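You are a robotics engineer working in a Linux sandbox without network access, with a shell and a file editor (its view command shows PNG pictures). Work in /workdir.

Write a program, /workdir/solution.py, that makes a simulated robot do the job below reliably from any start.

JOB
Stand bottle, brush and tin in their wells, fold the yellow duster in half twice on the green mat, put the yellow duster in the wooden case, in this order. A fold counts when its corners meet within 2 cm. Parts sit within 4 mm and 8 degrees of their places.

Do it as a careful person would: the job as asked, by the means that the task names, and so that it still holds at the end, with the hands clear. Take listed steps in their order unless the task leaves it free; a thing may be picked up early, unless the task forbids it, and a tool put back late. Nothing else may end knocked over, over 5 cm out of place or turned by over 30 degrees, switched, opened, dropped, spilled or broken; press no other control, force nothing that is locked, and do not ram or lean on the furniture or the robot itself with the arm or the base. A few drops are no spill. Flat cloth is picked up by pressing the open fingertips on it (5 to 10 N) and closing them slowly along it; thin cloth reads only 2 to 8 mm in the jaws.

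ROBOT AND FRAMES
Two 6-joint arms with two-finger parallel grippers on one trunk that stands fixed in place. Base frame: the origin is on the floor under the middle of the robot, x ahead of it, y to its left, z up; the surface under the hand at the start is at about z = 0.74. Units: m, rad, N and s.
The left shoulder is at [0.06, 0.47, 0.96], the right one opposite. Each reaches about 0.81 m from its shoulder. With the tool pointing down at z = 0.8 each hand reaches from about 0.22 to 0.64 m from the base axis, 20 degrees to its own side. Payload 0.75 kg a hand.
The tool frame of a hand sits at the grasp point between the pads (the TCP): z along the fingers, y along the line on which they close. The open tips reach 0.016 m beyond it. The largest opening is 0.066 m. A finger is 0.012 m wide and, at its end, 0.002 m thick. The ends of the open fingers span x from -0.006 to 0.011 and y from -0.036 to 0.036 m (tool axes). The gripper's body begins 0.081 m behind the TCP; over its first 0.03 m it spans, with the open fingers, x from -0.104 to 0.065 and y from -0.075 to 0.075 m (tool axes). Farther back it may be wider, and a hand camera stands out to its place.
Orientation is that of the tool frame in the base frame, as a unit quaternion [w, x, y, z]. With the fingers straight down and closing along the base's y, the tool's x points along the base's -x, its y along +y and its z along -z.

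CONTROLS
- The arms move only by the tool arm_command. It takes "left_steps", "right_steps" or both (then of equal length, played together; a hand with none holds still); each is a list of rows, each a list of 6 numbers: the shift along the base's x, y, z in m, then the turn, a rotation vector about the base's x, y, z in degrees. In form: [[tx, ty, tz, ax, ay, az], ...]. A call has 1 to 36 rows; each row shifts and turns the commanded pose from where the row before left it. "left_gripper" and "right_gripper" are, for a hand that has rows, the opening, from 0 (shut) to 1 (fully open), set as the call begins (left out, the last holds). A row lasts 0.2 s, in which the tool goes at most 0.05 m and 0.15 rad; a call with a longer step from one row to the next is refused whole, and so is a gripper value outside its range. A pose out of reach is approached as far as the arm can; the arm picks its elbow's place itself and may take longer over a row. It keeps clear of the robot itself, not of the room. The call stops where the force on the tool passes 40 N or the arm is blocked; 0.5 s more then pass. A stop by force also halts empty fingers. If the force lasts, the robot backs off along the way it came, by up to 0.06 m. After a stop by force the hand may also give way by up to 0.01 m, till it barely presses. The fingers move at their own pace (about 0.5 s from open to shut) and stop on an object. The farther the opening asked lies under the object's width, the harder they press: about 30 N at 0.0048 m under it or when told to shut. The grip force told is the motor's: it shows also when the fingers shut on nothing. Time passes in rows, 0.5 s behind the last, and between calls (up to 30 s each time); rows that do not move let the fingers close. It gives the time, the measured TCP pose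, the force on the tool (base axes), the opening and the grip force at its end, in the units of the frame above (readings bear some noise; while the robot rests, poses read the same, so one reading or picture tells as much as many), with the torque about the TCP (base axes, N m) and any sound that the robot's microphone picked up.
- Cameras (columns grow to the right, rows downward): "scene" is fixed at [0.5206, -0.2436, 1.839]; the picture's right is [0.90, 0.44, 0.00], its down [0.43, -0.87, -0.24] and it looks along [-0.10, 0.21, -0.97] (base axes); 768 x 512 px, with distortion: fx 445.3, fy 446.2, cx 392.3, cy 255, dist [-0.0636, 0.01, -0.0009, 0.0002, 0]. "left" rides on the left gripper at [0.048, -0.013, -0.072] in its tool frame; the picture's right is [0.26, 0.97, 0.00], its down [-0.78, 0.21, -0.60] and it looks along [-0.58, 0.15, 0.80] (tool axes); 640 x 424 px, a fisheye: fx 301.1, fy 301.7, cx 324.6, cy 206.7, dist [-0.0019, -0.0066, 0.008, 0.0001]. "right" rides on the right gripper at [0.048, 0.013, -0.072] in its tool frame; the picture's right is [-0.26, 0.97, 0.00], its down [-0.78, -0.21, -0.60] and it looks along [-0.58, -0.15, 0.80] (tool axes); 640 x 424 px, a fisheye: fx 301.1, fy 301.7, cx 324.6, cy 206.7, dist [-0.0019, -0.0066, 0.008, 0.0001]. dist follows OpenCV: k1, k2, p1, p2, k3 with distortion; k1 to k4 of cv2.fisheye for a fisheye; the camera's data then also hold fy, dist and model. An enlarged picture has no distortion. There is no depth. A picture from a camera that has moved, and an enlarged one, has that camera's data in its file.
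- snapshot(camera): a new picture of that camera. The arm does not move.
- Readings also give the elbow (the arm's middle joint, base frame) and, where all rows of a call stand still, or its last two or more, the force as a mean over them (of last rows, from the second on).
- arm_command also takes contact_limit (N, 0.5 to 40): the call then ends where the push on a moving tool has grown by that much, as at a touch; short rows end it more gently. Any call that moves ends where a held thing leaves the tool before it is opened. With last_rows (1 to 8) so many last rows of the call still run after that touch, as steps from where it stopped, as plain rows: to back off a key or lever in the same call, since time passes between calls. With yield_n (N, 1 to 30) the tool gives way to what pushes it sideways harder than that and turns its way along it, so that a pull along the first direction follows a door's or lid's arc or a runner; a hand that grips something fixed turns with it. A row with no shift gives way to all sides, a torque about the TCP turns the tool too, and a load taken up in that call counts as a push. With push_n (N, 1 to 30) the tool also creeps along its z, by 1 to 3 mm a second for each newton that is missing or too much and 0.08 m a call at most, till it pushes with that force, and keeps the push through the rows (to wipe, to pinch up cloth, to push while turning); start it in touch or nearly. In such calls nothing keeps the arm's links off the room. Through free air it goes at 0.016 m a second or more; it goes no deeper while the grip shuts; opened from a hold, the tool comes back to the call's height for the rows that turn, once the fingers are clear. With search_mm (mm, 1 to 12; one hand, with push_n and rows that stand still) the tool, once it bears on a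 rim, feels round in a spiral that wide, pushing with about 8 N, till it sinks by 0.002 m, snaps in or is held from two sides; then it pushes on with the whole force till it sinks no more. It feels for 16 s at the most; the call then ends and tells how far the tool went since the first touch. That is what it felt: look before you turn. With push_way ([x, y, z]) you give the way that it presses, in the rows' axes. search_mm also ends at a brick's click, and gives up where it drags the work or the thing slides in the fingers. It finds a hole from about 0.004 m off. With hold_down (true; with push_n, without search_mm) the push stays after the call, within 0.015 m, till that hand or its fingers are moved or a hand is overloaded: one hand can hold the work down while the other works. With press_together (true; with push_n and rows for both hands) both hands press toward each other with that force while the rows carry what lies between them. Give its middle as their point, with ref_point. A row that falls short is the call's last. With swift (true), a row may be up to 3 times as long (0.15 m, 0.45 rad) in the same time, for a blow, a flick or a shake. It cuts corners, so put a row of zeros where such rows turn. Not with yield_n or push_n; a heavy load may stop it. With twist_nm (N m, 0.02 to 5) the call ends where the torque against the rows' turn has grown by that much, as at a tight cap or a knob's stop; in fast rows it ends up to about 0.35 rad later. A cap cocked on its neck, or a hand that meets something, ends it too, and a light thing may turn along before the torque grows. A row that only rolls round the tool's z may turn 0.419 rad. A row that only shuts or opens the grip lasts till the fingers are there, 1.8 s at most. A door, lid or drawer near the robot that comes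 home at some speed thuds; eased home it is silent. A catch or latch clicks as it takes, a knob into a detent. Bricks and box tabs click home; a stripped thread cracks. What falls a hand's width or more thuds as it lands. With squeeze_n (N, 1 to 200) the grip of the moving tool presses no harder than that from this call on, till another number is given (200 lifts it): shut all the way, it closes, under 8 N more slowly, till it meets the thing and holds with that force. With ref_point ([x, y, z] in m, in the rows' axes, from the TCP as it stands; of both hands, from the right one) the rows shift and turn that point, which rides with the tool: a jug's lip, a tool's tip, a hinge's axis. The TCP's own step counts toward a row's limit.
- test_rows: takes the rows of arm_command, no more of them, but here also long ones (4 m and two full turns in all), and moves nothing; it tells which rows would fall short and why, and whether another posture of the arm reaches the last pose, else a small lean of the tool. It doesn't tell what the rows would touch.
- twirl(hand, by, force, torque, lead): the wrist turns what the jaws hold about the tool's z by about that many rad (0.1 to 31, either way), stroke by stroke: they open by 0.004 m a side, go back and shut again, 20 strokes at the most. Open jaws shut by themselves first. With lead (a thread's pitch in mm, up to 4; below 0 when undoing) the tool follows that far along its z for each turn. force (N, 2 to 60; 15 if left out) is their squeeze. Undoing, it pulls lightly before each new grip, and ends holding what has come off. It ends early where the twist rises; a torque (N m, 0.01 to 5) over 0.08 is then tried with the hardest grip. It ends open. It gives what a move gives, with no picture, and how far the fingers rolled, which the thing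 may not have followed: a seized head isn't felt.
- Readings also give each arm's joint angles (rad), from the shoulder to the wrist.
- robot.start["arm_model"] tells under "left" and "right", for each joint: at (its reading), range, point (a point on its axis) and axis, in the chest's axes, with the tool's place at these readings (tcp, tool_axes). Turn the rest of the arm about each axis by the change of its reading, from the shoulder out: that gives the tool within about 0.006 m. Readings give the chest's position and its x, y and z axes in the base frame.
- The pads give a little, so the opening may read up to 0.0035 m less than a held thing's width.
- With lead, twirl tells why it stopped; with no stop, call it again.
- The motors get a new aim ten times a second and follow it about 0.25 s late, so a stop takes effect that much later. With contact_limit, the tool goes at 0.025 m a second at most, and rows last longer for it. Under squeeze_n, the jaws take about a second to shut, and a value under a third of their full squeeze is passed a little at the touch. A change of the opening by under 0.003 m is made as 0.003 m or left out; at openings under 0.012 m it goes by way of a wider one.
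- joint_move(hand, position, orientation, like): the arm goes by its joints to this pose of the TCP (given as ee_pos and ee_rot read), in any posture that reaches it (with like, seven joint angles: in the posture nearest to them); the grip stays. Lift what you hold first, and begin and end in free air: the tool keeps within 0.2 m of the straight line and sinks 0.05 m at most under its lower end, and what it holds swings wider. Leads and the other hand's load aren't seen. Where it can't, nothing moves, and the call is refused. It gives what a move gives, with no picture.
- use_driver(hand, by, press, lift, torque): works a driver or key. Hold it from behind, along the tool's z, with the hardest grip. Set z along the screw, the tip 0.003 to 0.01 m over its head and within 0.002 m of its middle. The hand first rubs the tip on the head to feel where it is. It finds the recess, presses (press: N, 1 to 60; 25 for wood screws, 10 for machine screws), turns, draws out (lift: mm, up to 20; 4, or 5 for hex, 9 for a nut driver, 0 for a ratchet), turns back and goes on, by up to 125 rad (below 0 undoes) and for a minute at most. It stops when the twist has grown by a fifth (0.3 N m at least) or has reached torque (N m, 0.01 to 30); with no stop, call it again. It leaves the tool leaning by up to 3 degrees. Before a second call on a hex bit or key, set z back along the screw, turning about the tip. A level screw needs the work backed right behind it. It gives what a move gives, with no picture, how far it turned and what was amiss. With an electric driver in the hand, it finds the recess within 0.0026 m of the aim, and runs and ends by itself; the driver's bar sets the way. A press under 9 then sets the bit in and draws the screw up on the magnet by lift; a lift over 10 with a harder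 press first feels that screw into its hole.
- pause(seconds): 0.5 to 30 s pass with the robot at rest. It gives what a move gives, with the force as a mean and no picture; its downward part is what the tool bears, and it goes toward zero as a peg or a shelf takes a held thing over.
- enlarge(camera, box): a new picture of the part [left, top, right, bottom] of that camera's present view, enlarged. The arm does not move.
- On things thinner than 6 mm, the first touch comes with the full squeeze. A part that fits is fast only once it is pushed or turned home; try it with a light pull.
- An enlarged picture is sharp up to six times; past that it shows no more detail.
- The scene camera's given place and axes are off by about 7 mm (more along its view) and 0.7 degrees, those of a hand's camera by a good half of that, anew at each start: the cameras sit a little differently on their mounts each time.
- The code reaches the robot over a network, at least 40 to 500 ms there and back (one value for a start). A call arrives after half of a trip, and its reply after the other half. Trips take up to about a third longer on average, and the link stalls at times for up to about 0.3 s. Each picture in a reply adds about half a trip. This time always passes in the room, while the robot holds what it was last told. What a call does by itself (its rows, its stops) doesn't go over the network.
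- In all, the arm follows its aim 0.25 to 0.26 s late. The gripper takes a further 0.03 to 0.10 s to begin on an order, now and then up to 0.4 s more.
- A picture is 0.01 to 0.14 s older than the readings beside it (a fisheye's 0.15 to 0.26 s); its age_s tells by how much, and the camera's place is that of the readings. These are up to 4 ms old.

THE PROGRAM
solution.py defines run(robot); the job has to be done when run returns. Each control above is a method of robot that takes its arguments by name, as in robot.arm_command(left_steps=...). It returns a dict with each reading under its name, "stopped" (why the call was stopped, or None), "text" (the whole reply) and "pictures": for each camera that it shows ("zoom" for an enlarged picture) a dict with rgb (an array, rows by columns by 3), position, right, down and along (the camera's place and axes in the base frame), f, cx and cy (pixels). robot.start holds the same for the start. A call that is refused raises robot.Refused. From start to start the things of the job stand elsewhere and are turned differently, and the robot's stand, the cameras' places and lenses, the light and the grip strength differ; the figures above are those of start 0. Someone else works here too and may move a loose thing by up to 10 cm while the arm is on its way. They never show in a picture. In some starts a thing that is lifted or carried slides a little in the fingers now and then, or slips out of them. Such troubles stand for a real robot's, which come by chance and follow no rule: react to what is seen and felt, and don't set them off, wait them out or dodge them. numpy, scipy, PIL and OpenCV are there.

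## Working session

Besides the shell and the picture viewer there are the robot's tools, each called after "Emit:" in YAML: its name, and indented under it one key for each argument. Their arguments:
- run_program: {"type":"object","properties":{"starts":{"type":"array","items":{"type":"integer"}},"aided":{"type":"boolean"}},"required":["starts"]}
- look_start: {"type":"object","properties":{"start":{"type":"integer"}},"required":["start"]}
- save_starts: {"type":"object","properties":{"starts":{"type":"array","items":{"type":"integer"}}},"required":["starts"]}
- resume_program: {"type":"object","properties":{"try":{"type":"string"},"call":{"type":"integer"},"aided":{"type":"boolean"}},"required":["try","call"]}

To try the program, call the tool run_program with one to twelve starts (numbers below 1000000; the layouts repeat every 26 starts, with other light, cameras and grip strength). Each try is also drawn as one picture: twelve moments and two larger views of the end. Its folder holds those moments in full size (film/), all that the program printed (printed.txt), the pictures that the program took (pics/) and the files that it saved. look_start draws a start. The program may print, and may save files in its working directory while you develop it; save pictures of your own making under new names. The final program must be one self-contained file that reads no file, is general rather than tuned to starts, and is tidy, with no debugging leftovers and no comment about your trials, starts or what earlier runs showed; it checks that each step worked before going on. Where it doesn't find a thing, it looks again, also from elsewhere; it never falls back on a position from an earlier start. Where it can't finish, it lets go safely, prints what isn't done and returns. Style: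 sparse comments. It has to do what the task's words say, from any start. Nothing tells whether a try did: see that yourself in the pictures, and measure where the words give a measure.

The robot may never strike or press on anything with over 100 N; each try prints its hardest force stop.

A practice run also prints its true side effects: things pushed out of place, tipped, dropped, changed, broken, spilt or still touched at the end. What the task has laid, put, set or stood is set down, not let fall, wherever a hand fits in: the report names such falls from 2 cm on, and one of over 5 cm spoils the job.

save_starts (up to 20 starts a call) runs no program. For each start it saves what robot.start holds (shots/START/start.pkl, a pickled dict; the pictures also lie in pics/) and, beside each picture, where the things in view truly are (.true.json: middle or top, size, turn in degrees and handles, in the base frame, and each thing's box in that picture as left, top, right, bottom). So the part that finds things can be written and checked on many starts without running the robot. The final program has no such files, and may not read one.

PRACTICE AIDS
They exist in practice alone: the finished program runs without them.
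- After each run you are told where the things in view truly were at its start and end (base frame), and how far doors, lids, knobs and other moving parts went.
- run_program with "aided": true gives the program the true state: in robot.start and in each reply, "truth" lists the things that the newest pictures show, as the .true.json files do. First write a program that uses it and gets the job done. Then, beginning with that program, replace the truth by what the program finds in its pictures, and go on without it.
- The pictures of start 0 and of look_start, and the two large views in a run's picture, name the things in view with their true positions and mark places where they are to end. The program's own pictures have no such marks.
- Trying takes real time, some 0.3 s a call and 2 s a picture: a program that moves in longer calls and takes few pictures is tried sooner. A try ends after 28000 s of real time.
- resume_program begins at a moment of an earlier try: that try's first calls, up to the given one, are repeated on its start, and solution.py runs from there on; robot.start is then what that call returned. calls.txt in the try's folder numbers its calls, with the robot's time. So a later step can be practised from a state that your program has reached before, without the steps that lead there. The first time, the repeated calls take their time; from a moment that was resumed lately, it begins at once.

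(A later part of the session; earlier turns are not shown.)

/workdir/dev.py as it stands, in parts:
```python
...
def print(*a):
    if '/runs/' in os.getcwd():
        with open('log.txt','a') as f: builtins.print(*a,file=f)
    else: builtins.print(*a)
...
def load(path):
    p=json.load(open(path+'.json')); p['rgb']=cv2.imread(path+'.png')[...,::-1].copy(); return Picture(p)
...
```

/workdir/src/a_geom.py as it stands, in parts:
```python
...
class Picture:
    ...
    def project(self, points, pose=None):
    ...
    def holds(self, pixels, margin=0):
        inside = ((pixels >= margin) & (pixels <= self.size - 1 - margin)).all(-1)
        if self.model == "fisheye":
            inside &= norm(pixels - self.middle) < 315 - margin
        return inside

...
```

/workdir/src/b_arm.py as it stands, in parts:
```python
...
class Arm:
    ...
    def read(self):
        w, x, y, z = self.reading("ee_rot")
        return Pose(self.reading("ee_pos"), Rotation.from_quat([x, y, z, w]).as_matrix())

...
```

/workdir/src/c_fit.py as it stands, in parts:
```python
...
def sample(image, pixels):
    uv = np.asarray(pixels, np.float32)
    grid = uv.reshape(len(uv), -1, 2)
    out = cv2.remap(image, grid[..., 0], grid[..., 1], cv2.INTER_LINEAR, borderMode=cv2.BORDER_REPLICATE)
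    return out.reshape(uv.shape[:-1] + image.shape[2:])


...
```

```bash
cd /workdir && cat dev.py base.py mk.sh mont.py cl.py && cat e7.py
```

```text
import os, builtins
def print(*a):
    if '/runs/' in os.getcwd():
        with open('log.txt','a') as f: builtins.print(*a,file=f)
    else: builtins.print(*a)
START=int(os.getcwd().split('start')[-1]) if '/runs/' in os.getcwd() else 0
np.set_printoptions(precision=3,suppress=True,linewidth=200)
import pickle, json
def dump(tag,arm,goal=None):
    r=arm.pose; s=''
    if goal is not None: g=goal.gap(r); s=f'err {np.round(g[:3]*1e3,1)} {np.round(np.degrees(g[3:]),1)}'
    print(tag,arm.side[0],'t',arm.rig.state['t'],r.p.round(4),s,'F',arm.reading('force'),'w',arm.width,arm.rig.state['stopped'] or '')
def thing(r,name,key='centre'):
    return next((t for t in r['truth'] if t['name']==name and key in t),None)
def cube(c,r):
    return np.array(c)+np.array([[a,b,d] for a in(-1,1) for b in(-1,1) for d in(-1,1)])*r
def load(path):
    p=json.load(open(path+'.json')); p['rgb']=cv2.imread(path+'.png')[...,::-1].copy(); return Picture(p)
def save_state(rig,case,name='state.pkl',**more):
    o=rig.overview
    pickle.dump(dict(arms=[(a.offsets,a.mount_error,a.mount.p,a.mount.R) for a in rig.arms],case=(case.p,case.R),view=(o.pose.p,o.pose.R),start=rig.robot.start,**more),open(name,'wb'))
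def restore(robot,path):
    d=pickle.load(open(path,'rb')); now=robot.start; robot.start=d['start']; rig=Rig(robot); robot.start=now
    rig.state=robot.pause(seconds=.5)
    for a,(o,m,p,R) in zip(rig.arms,d['arms']):
        a.offsets,a.mount_error,a.mount=o,m,Pose(p,R); a.resync()
    rig.overview.pose=Pose(*d['view'])
    return rig,Pose(*d['case']),d
for _f in sorted(__import__('glob').glob('src/[a-y]_*.py'))+['dev.py']: exec(open('/workdir/'+_f).read())
np.set_printoptions(linewidth=200,suppress=True,precision=4)
def draw(pic,shape,pose,hidden=None,im=None,k=1):
    if im is None: im=cv2.resize(pic.rgb,None,fx=k,fy=k,interpolation=cv2.INTER_CUBIC)
    pts,uv,n,step=seen_edges(pic,shape,pose,hidden)
    if len(uv)==0: return im
    off=match_edges(cv2.GaussianBlur(pic.rgb.astype(np.float32),(0,0),.7),uv,n,step,2.5)
    for p,o in zip(uv,off): cv2.circle(im,tuple(np.round(((p+.5)*k-.5)*8).astype(int)),9,(0,255,255) if abs(o)<1 else (255,0,255),-1,cv2.LINE_AA,3)
    return im
def sheet(ims,cols,w,out='v/a.png'):
    ims=[cv2.resize(i,(w,int(i.shape[0]*w/i.shape[1])),interpolation=cv2.INTER_AREA) for i in ims]; rows=[]
    for i in range(0,len(ims),cols):
        r=ims[i:i+cols]; h=max(x.shape[0] for x in r); R=np.zeros((h,w*cols,3),np.uint8)
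        for j,x in enumerate(r): R[:x.shape[0],j*w:(j+1)*w]=x
        rows.append(R)
    cv2.imwrite(out,np.vstack(rows)[...,::-1])
#!/bin/bash
cd /workdir; cat src/[a-y]_*.py dev.py "$1" > solution.py; python3 -m py_compile solution.py
import sys
from PIL import Image, ImageDraw
def mont(out, files, cols=3, w=512):
    ims=[Image.open(f).convert('RGB') for f in files]
    ims=[im.resize((w,int(im.height*w/im.width)),Image.LANCZOS) for im in ims]
    rows=[ims[i:i+cols] for i in range(0,len(ims),cols)]
    H=sum(max(im.height for im in r) for r in rows)
    W=Image.new('RGB',(w*cols,H)); y=0; k=0
    for r in rows:
        for i,im in enumerate(r):
            ImageDraw.Draw(im).text((4,4),files[k].split('/')[-1],fill=(255,0,255)); k+=1
            W.paste(im,(i*w,y))
        y+=max(im.height for im in r)
    W.save(out)
if __name__=='__main__':
    mont(sys.argv[1],sys.argv[4:],int(sys.argv[2]),int(sys.argv[3]))
TIP=np.array([0.005,0,0.016])
def yellowness(rgb):
    r,g,b=cv2.GaussianBlur(rgb.astype(np.float32),(0,0),1.0).transpose(2,0,1)
    return np.minimum(r,g)-b-0.7*np.abs(r-g)
def outline(pic,z=TABLE+.001):
    v=TopView(pic,[.15,-.65],[.85,.45],z,.001)
    y=sample(yellowness(pic.rgb),v.pixels)*v.seen
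    m=(y>max(40,.55*np.percentile(y[y>45],60))).astype(np.uint8)
    m=cv2.morphologyEx(m,cv2.MORPH_OPEN,np.ones((3,3)))
    c=max(cv2.findContours(m,cv2.RETR_EXTERNAL,cv2.CHAIN_APPROX_NONE)[0],key=cv2.contourArea)[:,0]
    return np.c_[v.low+c[:,::-1]*v.cell,np.full(len(c),TABLE)]
def quad(c,yaw=None):
    if yaw is None: yaw=wrap(np.radians(cv2.minAreaRect(c[:,:2].astype(np.float32))[2]),np.pi/2)
    return np.array([c[(c@flat(yaw+np.radians(a))).argmax()] for a in (135,-135,-45,45)])
def tip_pose(p,yaw,tilt):
    R=tool_axes(yaw,tilt); return Pose(p-R@TIP,R)
def reach_pose(arm,p,yaw=None,least=0.0):
    if yaw is None: yaw=heading(p-SHOULDER[arm.side])
    for tilt in np.arange(least,0.8,0.03):
        P=tip_pose(p,yaw,tilt)
        if slack(inverse(arm.side,P))>0.08: return P
    print('out of reach',arm.side,p); return P
def both(rig,paths,step=.03,**kw):
    n=len(next(iter(paths.values()))); out={a:[] for a in paths}; last={a:a.aim for a in paths}
    for i in range(n):
        gaps={a:last[a].gap(paths[a][i]) for a in paths}
        k=int(max(max(norm(g[:3])/step,norm(g[3:])/.1) for g in gaps.values()))+1
        for a in paths:
            out[a]+=[inverse(a.side,last[a].nudged(gaps[a]*(j+1)/k)) for j in range(k)]; last[a]=paths[a][i]
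    s=rig.play(out,**kw)
    if s: print('STOP',s)
    return s
def pinch(rig,arm,P,opening=.03,force=6,verbose=False):
    arm.follow([P+UP*.04,P+UP*.012],grips={arm:opening}); arm.settle(P+UP*.012,.0015,2)
    arm.follow([P+UP*.003],.004)
    rig.play({arm:[arm.q]*6},push_n=force,push_way=[0,0,-1])
    if verbose: print(rig.state['text'][:700])
    rig.play({arm:[arm.q]*8},grips={arm:0},push_n=force,push_way=[0,0,-1],squeeze_n=30); dump('shut',arm,P)
    if verbose: print(rig.state['text'][:700])
def zs(rig,c,r,tag=''):
    x=rig.robot.enlarge(camera='scene',box=rig.overview.box(cube(c,r))); t=thing(x,'yellow duster')
    if t:
        k=np.array(t['own_corners'])
        rig.true=k
        print(tag,'corners',(k*1e3).round().astype(int).tolist(),t['top_z'],t.get('lies_open'))
    pic=Picture(x['pictures']['zoom']); pic.pose=rig.overview.pose; return pic
def truth(rig,arm,tag):
    x=rig.robot.snapshot(camera=arm.side); t=thing(x,'yellow duster')
    if t: rig.true=np.array(t['own_corners']); print(tag,'w',arm.width,(rig.true*1e3).round().astype(int).tolist())
def rolled(P,toward,deg):
    # lowers the finger on the side 'toward'
    s=np.sign(P.R[:,1]@toward); ax=unit(np.cross(UP,P.R[:,1]*s)); R=rot(ax*np.radians(deg))@P.R
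    return Pose(P@TIP-R@TIP,R)
def trial(rig,arm,P,op,f,tag,lift=.045):
    rig.travel({arm:P+UP*.05},grips={arm:op}); arm.follow([P+UP*.012]); arm.settle(P+UP*.012,.0015,2); arm.follow([P+UP*.005],.004)
    kw=dict(push_n=f,push_way=[0,0,-1])
    rig.play({arm:[arm.q]*6},**kw); dump('push',arm,P); truth(rig,arm,tag+' pushed')
    rig.play({arm:[arm.q]*8},grips={arm:0},squeeze_n=30,**kw); w=arm.width
    arm.follow([P+UP*lift],.01,free=False); truth(rig,arm,f'{tag} {w} lifted')
    arm.follow([P+UP*.006],.01); rig.play({arm:[arm.q]*4},grips={arm:op}); arm.follow([P+UP*.06],.02,free=False)
def run(robot):
    rig=Rig(robot); rig.park(); L,R=rig.arms
    sv=Survey(rig,find_case(rig)); sv.run()
    A,B,C,D=k=quad(outline(zs(rig,[.5,-.15,TABLE],[.3,.35,0],'start'))); gauge=(k-rig.true).mean(0)*[1,1,0]; print('gauge',gauge)
    save_state(rig,sv.case,gauge=gauge)
    V=START//26%6; op=[.04,.04,.04,.035,.035,.04][V]; st=[0,0,0,0,0,.014][V]; print('variant',V)
    iy=.016
    u=unit(D-A+C-B); v=unit(A-B); yaw=heading(u); W=norm(A-B); N=norm(D-A)
    PL=reach_pose(L,(A+D)/2-u*st/2-v*iy,yaw-np.pi/2); PR=reach_pose(R,(B+C)/2-u*st/2+v*iy,yaw+np.pi/2,.2)
    rig.travel({L:PL+UP*.08,R:PR+UP*.08})
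    pinch(rig,L,PL,op)
    PL=PL+UP*.015-v*.008; L.follow([PL],.01,free=False)
    pinch(rig,R,PR,op)
    R.follow([PR+UP*.015],.01,free=False)
    w=W/2-iy-.002; n=N/2-op/2
    c=.03-W/2; xn=.31
    def at(x,z): return {L:reach_pose(L,np.array([x,c+w,TABLE+z]),-np.pi/2,.2),R:reach_pose(R,np.array([x,c-w,TABLE+z]),np.pi/2,.2)}
    def go(pts,step=.03):
        P=[at(*p) for p in pts]; L.rebase(); R.rebase(); both(rig,{a:[p[a] for p in P] for a in (L,R)},step)
    go([(.47,n+.02),(xn-.035,n+.02)]); rig.robot.pause(seconds=1); truth(rig,L,'hang')
    go([(xn-.02,n),(xn+n-.02,.03),(xn+n,.012)],.02); truth(rig,L,'laid')
    P=at(xn+n+.02,.012); rig.play({a:a.line([P[a]],.007) for a in (L,R)},grips={L:.03,R:.03}); go([(xn+n+.02,.08)],.015); rig.park()
    zs(rig,[.37,c,TABLE],[.1,.18,0],'fold1')
    for arm,i,j,s in ((R,1,2,1),(L,0,3,-1)):
        a,b=rig.true[[i,j]]+gauge; K=np.array([min(a[0],b[0]),s*min(s*a[1],s*b[1]),TABLE]); dg=unit(np.array([1,s,0])); Y=np.array([0,s,0]); X=np.array([1,0,0])
        if V==0: P,op,f=tip_pose(K+dg*.014,heading(dg),0),.04,6
        if V==1: P,op,f=tip_pose(K+dg*.022,heading(dg),0),.06,6
        if V in(2,3): P,op,f=rolled(tip_pose(K+X*.015+Y*.019,0,0),-Y,[2.5,4][V-2]),.05,6
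        if V==4: P,op,f=tip_pose(K+X*.015+Y*.031,0,0),.05,18
        if V==5: P,op,f=rolled(tip_pose(K+X*.029+Y*.015,heading(Y),0),-X,1.2),.05,6
        trial(rig,arm,P,op,f,'corner'); rig.park(arm)
    o=outline(zs(rig,[.37,c,TABLE],[.1,.18,0],'after')); o=o[np.abs(o[:,1]-c)<.006]; E=o[o[:,0].argmin()]
    if V==5: P,op,f=tip_pose(E+X*.004,0,0),.04,6
    else: P,op,f=rolled(tip_pose(E+X*.019,np.pi/2,0),-X,[1.5,5,2.5,4,2.5][V]),.05,[6,6,6,6,12][V]
    trial(rig,R,P,op,f,'middle',.06)
```

```bash
cd /workdir && ls runs shots | head -80; ls shots/0 shots/0/pics; cat shots/0/pics/*scene*.true.json | head -c 5000
```

```text
runs:
003_start0
004_start16
005_start16
005_start3
006_start27
006_start30
006_start35
007_start0
008_start10
008_start3
009_start13
010_start10
010_start13
010_start2
010_start22
010_start8
011_start117
011_start13
011_start143
011_start39
011_start65
011_start91
012_start13
012_start39
012_start65
013_start39
014_start112
014_start138
014_start34
014_start60
014_start8
014_start86
015_start2

shots:
0
1
10
11
12
13
14
15
16
17
18
19
2
20
21
22
23
24
25
3
4
5
6
7
8
9
shots/0:
pics
start.pkl

shots/0/pics:
000_left.json
000_left.png
000_left.true.json
000_right.json
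000_right.png
000_right.true.json
000_scene.json
000_scene.png
000_scene.true.json
{"time_s": 0.0, "things": [{"name": "fluid bottle", "centre": [0.514, 0.292, 0.782], "size": [0.032, 0.032, 0.084], "yaw": -84.0, "tilt": 0, "foot_top_z": [0.74, 0.824], "box": [473, 159, 490, 181]}, {"name": "record brush", "centre": [0.303, 0.301, 0.759], "size": [0.08, 0.03, 0.038], "yaw": 68.0, "tilt": 0, "foot_top_z": [0.74, 0.778], "box": [397, 123, 425, 153]}, {"name": "putty tin", "centre": [0.591, 0.306, 0.757], "size": [0.04, 0.04, 0.034], "yaw": -131.0, "tilt": 0, "foot_top_z": [0.74, 0.774], "box": [501, 171, 519, 190]}, {"name": "yellow duster", "centre": [0.525, -0.204, 0.74], "corners": [[0.382, -0.331, 0.741], [0.634, -0.359, 0.741], [0.659, -0.071, 0.743], [0.407, -0.043, 0.741]], "top_z": 0.743, "own_corners": [[0.407, -0.043, 0.741], [0.382, -0.331, 0.741], [0.634, -0.359, 0.741], [0.659, -0.071, 0.743]], "lies_open": 1.0, "box": [328, 269, 476, 428]}, {"name": "green mat", "top": [0.435, -0.03, 0.74], "size": [0.7, 0.53], "yaw": 90.0}, {"name": "wooden case", "top": [0.496, 0.11, 0.745], "size": [0.196, 0.188], "yaw": -90.0}, {"name": "wooden case", "centre": [0.525, 0.11, 0.755], "size": [0.21, 0.26, 0.03], "yaw": -90.0, "tilt": 0, "foot_top_z": [0.74, 0.77], "box": [403, 178, 520, 294]}]}
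```

View /workdir/start0/pics/000_scene.png

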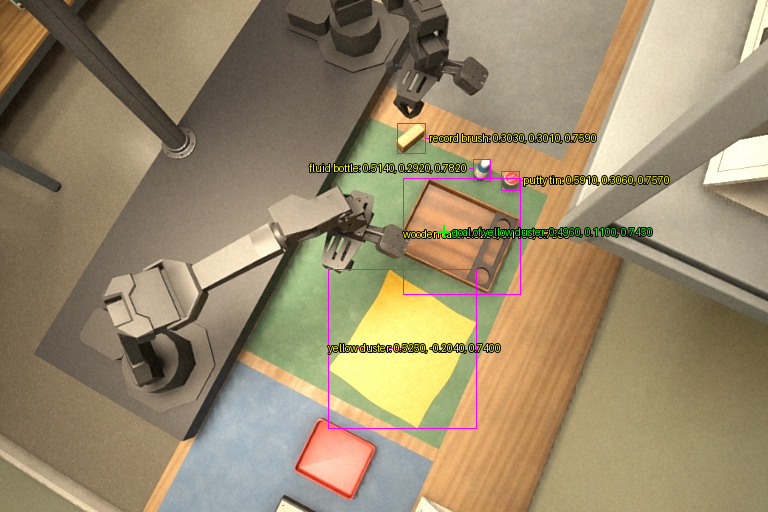

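```bash
cd /workdir && for s in 8 34 60 86 112 138; do echo == $s; grep -v -E '^(push|shut)' runs/014_start$s/log.txt | cut -c1-170 | grep -v pushed; done; ls runs/014_start8 runs/014_start8/pics | head -50
```

```text
== 8
start corners [[337, -6, 741], [408, -287, 741], [655, -230, 741], [584, 51, 743]] 0.743 1.0
gauge [ 0.001 -0.001 -0.   ]
variant 0
hang w 0.0023 [[287, 32, 755], [283, -257, 760], [297, -262, 761], [293, 25, 755]]
laid w 0.0023 [[309, 37, 741], [301, -253, 741], [308, -258, 741], [318, 31, 741]]
fold1 corners [[309, 36, 741], [301, -253, 741], [307, -258, 741], [318, 31, 741]] 0.756 0.54
corner 0.0032 lifted w 0.0019 [[296, 14, 741], [306, -254, 790], [309, -252, 791], [310, 14, 741]]
corner 0.0017 lifted w 0.0017 [[297, 16, 780], [293, -256, 748], [302, -257, 750], [305, 9, 771]]
after corners [[299, 26, 746], [294, -256, 748], [302, -257, 750], [304, 16, 743]] 0.753 0.52
middle 0.0027 lifted w 0.0026 [[261, -16, 741], [278, -237, 741], [286, -243, 745], [275, -20, 743]]
== 34
start corners [[337, -6, 741], [408, -287, 741], [655, -230, 741], [584, 51, 743]] 0.743 1.0
gauge [ 0.001  0.003 -0.   ]
variant 1
hang w 0.002 [[281, 62, 757], [388, -180, 741], [498, -36, 741], [265, 33, 756]]
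laid w 0.002 [[328, 77, 741], [388, -180, 741], [501, -38, 741], [327, 41, 741]]
fold1 corners [[327, 79, 741], [388, -180, 741], [501, -38, 741], [325, 44, 741]] 0.787 0.43
corner 0.0 lifted w 0.0 [[318, 65, 741], [403, -190, 741], [506, -30, 741], [318, 29, 741]]
corner 0.0016 lifted w 0.0016 [[325, 61, 786], [402, -197, 741], [509, -40, 741], [335, 31, 741]]
after corners [[323, 64, 749], [401, -197, 741], [510, -40, 741], [324, 32, 741]] 0.783 0.41
middle 0.0025 lifted w 0.0025 [[330, 54, 746], [362, -170, 741], [471, -100, 741], [329, 19, 741]]
== 60
start corners [[337, -6, 741], [408, -287, 741], [655, -230, 741], [584, 51, 743]] 0.743 1.0
gauge [-0.  0. -0.]
variant 2
hang w 0.0015 [[266, 32, 755], [283, -257, 759], [311, -262, 768], [289, 24, 756]]
laid w 0.0015 [[315, 33, 741], [307, -256, 741], [308, -258, 741], [324, 31, 741]]
fold1 corners [[315, 33, 741], [310, -257, 742], [309, -258, 741], [324, 31, 741]] 0.763 0.51
corner 0.0061 lifted w 0.0049 [[298, 15, 741], [317, -239, 787], [307, -255, 742], [321, 24, 741]]
corner 0.0011 lifted w 0.0011 [[303, 12, 787], [302, -247, 742], [300, -255, 742], [321, 25, 741]]
after corners [[301, 27, 749], [300, -243, 742], [298, -251, 742], [319, 35, 741]] 0.756 0.52
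middle 0.003 lifted w 0.003 [[269, -10, 741], [278, -213, 742], [277, -220, 741], [285, 8, 741]]
== 86
start corners [[337, -6, 741], [408, -286, 741], [655, -229, 741], [584, 51, 743]] 0.743 1.0
gauge [-0.004  0.003 -0.   ]
variant 3
hang w 0.0018 [[262, 65, 762], [391, -182, 741], [502, -36, 741], [263, 51, 773]]
laid w 0.0016 [[324, 71, 741], [391, -182, 741], [502, -37, 741], [334, 53, 741]]
fold1 corners [[315, 74, 741], [391, -182, 741], [501, -37, 741], [334, 53, 741]] 0.775 0.44
corner 0.0 lifted w 0.0 [[315, 74, 741], [390, -176, 741], [501, -37, 741], [334, 53, 741]]
corner 0.0 lifted w 0.0 [[309, 69, 741], [384, -196, 741], [503, -40, 741], [329, 44, 741]]
after corners [[311, 86, 741], [371, -188, 741], [503, -41, 741], [330, 51, 740]] 0.775 0.47
middle 0.002 lifted w 0.002 [[299, 50, 741], [325, -172, 763], [473, -81, 741], [323, 31, 741]]
== 112
start corners [[337, -6, 741], [408, -287, 741], [655, -230, 741], [584, 51, 743]] 0.743 1.0
gauge [-0.001  0.002 -0.   ]
variant 4
hang w 0.0019 [[285, 28, 750], [283, -262, 763], [292, -266, 761], [290, 21, 752]]
laid w 0.0019 [[313, 34, 741], [305, -256, 741], [307, -260, 741], [321, 27, 741]]
fold1 corners [[312, 33, 741], [305, -257, 741], [307, -260, 741], [321, 27, 741]] 0.754 0.52
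corner 0.0048 lifted w 0.0017 [[286, 11, 741], [305, -233, 758], [308, -258, 741], [321, 27, 741]]
corner 0.0101 lifted w 0.0101 [[288, -11, 770], [305, -257, 742], [308, -261, 741], [320, 25, 741]]
after corners [[285, 2, 746], [305, -257, 742], [308, -261, 741], [320, 25, 741]] 0.757 0.5
middle 0.0019 lifted w 0.0019 [[270, -23, 741], [280, -231, 741], [306, -255, 741], [320, 25, 741]]
== 138
start corners [[337, -6, 741], [408, -287, 741], [655, -230, 741], [584, 51, 743]] 0.743 1.0
gauge [-0.004  0.    -0.   ]
variant 5
hang w 0.0016 [[272, 73, 784], [373, -187, 741], [540, -7, 741], [275, 75, 756]]
laid w 0.0016 [[348, 87, 741], [372, -186, 741], [540, -7, 741], [324, 83, 741]]
fold1 corners [[346, 87, 741], [372, -186, 741], [541, -7, 741], [319, 82, 741]] 0.797 0.53
corner 0.0012 lifted w 0.0012 [[339, 80, 741], [407, -172, 751], [538, -19, 741], [315, 75, 741]]
corner 0.0027 lifted w 0.0023 [[341, 84, 791], [379, -171, 741], [537, -22, 741], [341, 71, 763]]
after corners [[335, 88, 741], [379, -171, 741], [537, -22, 741], [314, 78, 741]] 0.793 0.52
middle 0.0023 lifted w 0.002 [[325, 67, 741], [343, -135, 742], [531, -24, 741], [310, 59, 741]]
runs/014_start8:
calls.txt
film
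film.png
log.txt
pics
printed.txt
solution.py
state.pkl

runs/014_start8/pics:
000_left.json
000_left.png
000_right.json
000_right.png
000_scene.json
000_scene.png
003_scene.json
003_scene.png
004_zoom.json
004_zoom.png
007_right.json
007_right.png
009_right.json
009_right.png
011_right.json
011_right.png
013_right.json
013_right.png
015_right.json
015_right.png
020_left.json
020_left.png
023_left.json
023_left.png
025_left.json
025_left.png
028_left.json
028_left.png
030_left.json
030_left.png
033_zoom.json
033_zoom.png
056_left.json
056_left.png
058_left.json
058_left.png
064_zoom.json
064_zoom.png
072_right.json
```

```bash
cd /workdir && ls runs/014_start8/pics/*.png | tail -22 | xargs -n1 basename | tr '\n' ' '; python3 mont.py v/a.png 3 480 runs/014_start8/pics/056_left.png runs/014_start8/pics/058_left.png runs/014_start8/pics/064_zoom.png $(ls runs/014_start8/pics/*right.png | tail -2) $(ls runs/014_start60/pics/*right.png | tail -1)
```

```text
004_zoom.png 007_right.png 009_right.png 011_right.png 013_right.png 015_right.png 020_left.png 023_left.png 025_left.png 028_left.png 030_left.png 033_zoom.png 056_left.png 058_left.png 064_zoom.png 072_right.png 076_right.png 089_left.png 093_left.png 099_zoom.png 106_right.png 110_right.png 
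```

View /workdir/v/a.png

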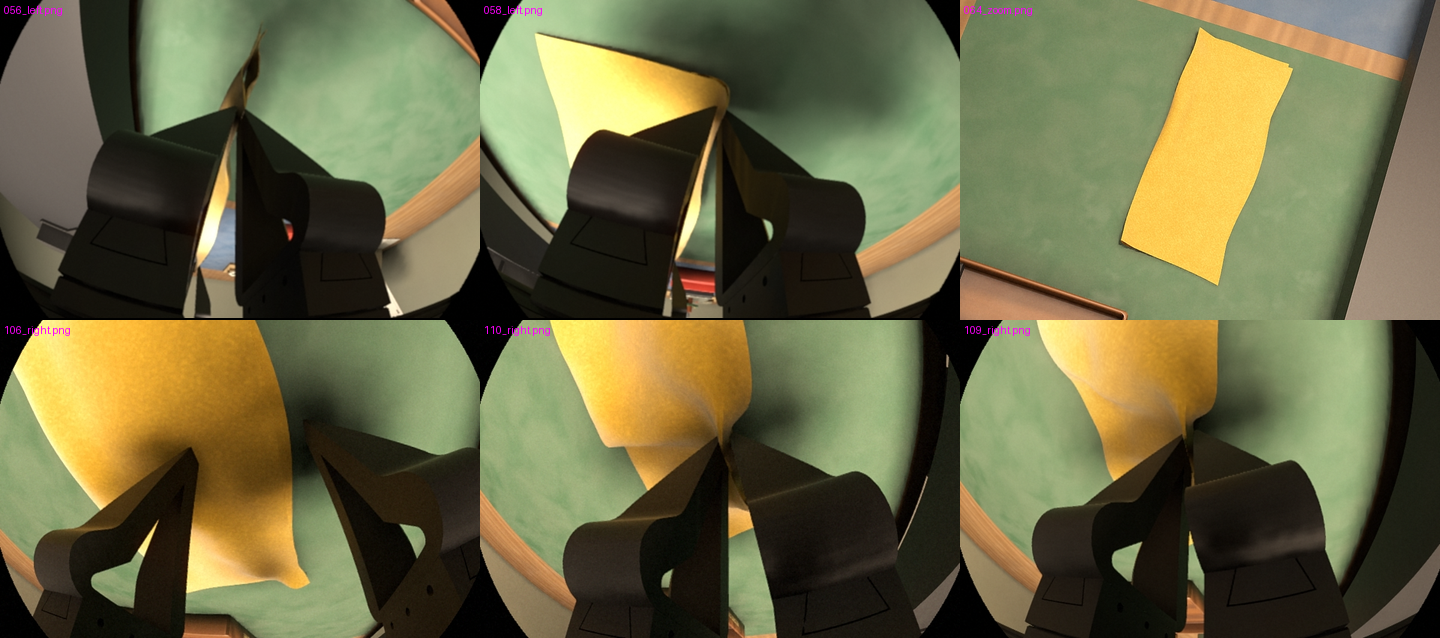

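```bash
cd /workdir && cat > t16.py <<'E'
exec(open('base.py').read())
import glob
def yn(rgb):
    r,g,b=cv2.GaussianBlur(rgb.astype(np.float32),(0,0),1.0).transpose(2,0,1)
    return (np.minimum(r,g)-b-0.7*np.abs(r-g))/((r+g+b)/3+20)
for s in range(26):
    out=[]
    for cam in ('scene','left','right'):
        pic=load(f'shots/{s}/pics/000_{cam}'); T=json.load(open(f'shots/{s}/pics/000_scene.true.json'))['things']
        d=[t for t in T if t['name']=='yellow duster'][0]; k=np.array(d['own_corners']); c=k.mean(0)
        w=np.random.default_rng(0).dirichlet([.6]*4,600); P=c+(w@k-c)*.8
        uv=pic.project(P); ok=pic.holds(uv,3); y=yn(pic.rgb)
        if ok.sum()<50: out.append('-'); continue
        v=sample(y,uv[ok]); v=v[v>.1]
        m=[t for t in T if t['name']=='green mat'][0]; cs=[t for t in T if t['name']=='wooden case'][0]
        Q=np.array(m['top'])+np.random.default_rng(0).uniform(-1,1,(400,3))*[.24,.33,0]; uq=pic.project(Q); q=sample(y,uq[pic.holds(uq,3)])
        W=np.array(cs['top'])+np.random.default_rng(0).uniform(-1,1,(400,3))*[.08,.08,0]; uw=pic.project(W); uw=uw[pic.holds(uw,3)]
        out.append(f"{np.percentile(v,[10,50,90]).round(2) if len(v) else ''} mat {np.percentile(q,30):.2f} wood {np.percentile(sample(y,uw),90) if len(uw) else 0:.2f}")
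    print(s,' | '.join(out))
E
python3 t16.py
```

```text
0 [0.44 0.48 0.5 ] mat 0.06 wood 0.04 | [0.11 0.14 0.21] mat 0.04 wood 0.10 | [0.2  0.28 0.35] mat 0.09 wood 0.14
1 [0.43 0.45 0.46] mat 0.09 wood -0.02 | [0.19 0.38 0.42] mat 0.00 wood 0.07 | [0.31 0.39 0.46] mat 0.06 wood 0.15
2 [0.39 0.45 0.46] mat 0.03 wood -0.03 | - | [0.36 0.38 0.42] mat 0.00 wood 0.07
3 [0.4  0.41 0.43] mat 0.06 wood -0.02 | - | [0.39 0.42 0.45] mat 0.07 wood 0.18
4 [0.21 0.45 0.47] mat -0.01 wood 0.00 | - | [0.37 0.4  0.43] mat 0.10 wood 0.17
5 [0.46 0.47 0.48] mat 0.06 wood 0.00 | [0.21 0.28 0.48] mat 0.04 wood 0.10 | [0.37 0.38 0.41] mat 0.13 wood 0.19
6 [0.48 0.49 0.5 ] mat 0.13 wood -0.02 | - | [0.32 0.33 0.34] mat 0.17 wood 0.19
7 [0.46 0.47 0.48] mat 0.10 wood -0.01 | - | [0.35 0.39 0.42] mat 0.05 wood 0.15
8 [0.43 0.44 0.45] mat 0.04 wood 0.03 | [0.17 0.24 0.39] mat -0.00 wood 0.10 | [0.42 0.44 0.47] mat 0.10 wood 0.15
9 [0.48 0.5  0.51] mat 0.02 wood -0.03 | [0.26 0.29 0.34] mat 0.01 wood -0.02 | [0.33 0.35 0.39] mat 0.12 wood 0.16
10 [0.39 0.41 0.42] mat 0.07 wood -0.01 | [0.27 0.32 0.39] mat 0.00 wood 0.03 | [0.25 0.31 0.36] mat 0.08 wood 0.20
11 [0.53 0.54 0.55] mat 0.09 wood -0.01 | - | [0.37 0.4  0.43] mat 0.10 wood 0.17
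12 [0.34 0.39 0.41] mat 0.10 wood -0.02 | - | [0.16 0.23 0.43] mat 0.03 wood 0.14
13 [0.41 0.42 0.44] mat 0.00 wood -0.02 | - | [0.33 0.37 0.41] mat 0.07 wood 0.12
14 [0.44 0.46 0.47] mat 0.10 wood -0.01 | [0.31 0.4  0.42] mat 0.01 wood 0.12 | [0.38 0.45 0.47] mat 0.12 wood 0.20
15 [0.36 0.38 0.39] mat 0.10 wood -0.03 | - | [0.35 0.39 0.42] mat 0.07 wood 0.15
16 [0.44 0.48 0.49] mat 0.09 wood -0.01 | - | [0.41 0.47 0.5 ] mat 0.09 wood 0.19
17 [0.39 0.41 0.45] mat 0.03 wood -0.00 | [0.23 0.31 0.34] mat -0.01 wood 0.08 | [0.39 0.44 0.46] mat 0.09 wood 0.20
18 [0.45 0.47 0.47] mat 0.04 wood 0.01 | - | [0.39 0.43 0.45] mat 0.09 wood 0.19
19 [0.4  0.41 0.43] mat 0.06 wood -0.00 | - | [0.31 0.34 0.4 ] mat 0.08 wood 0.18
20 [0.43 0.56 0.58] mat 0.00 wood -0.04 | [0.26 0.29 0.32] mat 0.02 wood 0.18 | [0.39 0.4  0.43] mat 0.07 wood 0.15
21 [0.42 0.47 0.5 ] mat 0.07 wood -0.02 | [0.12 0.37 0.41] mat -0.02 wood 0.03 | [0.41 0.5  0.53] mat 0.08 wood 0.17
22 [0.44 0.45 0.46] mat 0.01 wood -0.01 | [0.16 0.39 0.46] mat -0.00 wood -0.02 | [0.4  0.43 0.46] mat -0.00 wood 0.14
23 [0.43 0.44 0.46] mat -0.01 wood -0.02 | [0.13 0.23 0.35] mat 0.02 wood 0.10 | [0.14 0.18 0.23] mat -0.12 wood 0.09
24 [0.43 0.44 0.45] mat 0.05 wood 0.00 | [0.22 0.29 0.34] mat 0.04 wood 0.06 | [0.35 0.37 0.4 ] mat 0.08 wood 0.21
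25 [0.43 0.44 0.45] mat 0.00 wood -0.01 | [0.11 0.16 0.45] mat -0.03 wood 0.06 | [0.35 0.4  0.46] mat -0.01 wood 0.10
```

```bash
cd /workdir && python3 mont.py v/a.png 4 380 shots/0/pics/000_right.png shots/12/pics/000_right.png shots/23/pics/000_right.png shots/6/pics/000_right.png shots/0/pics/000_left.png shots/25/pics/000_left.png shots/20/pics/000_left.png shots/21/pics/000_right.png
```

```text
(no output)
```

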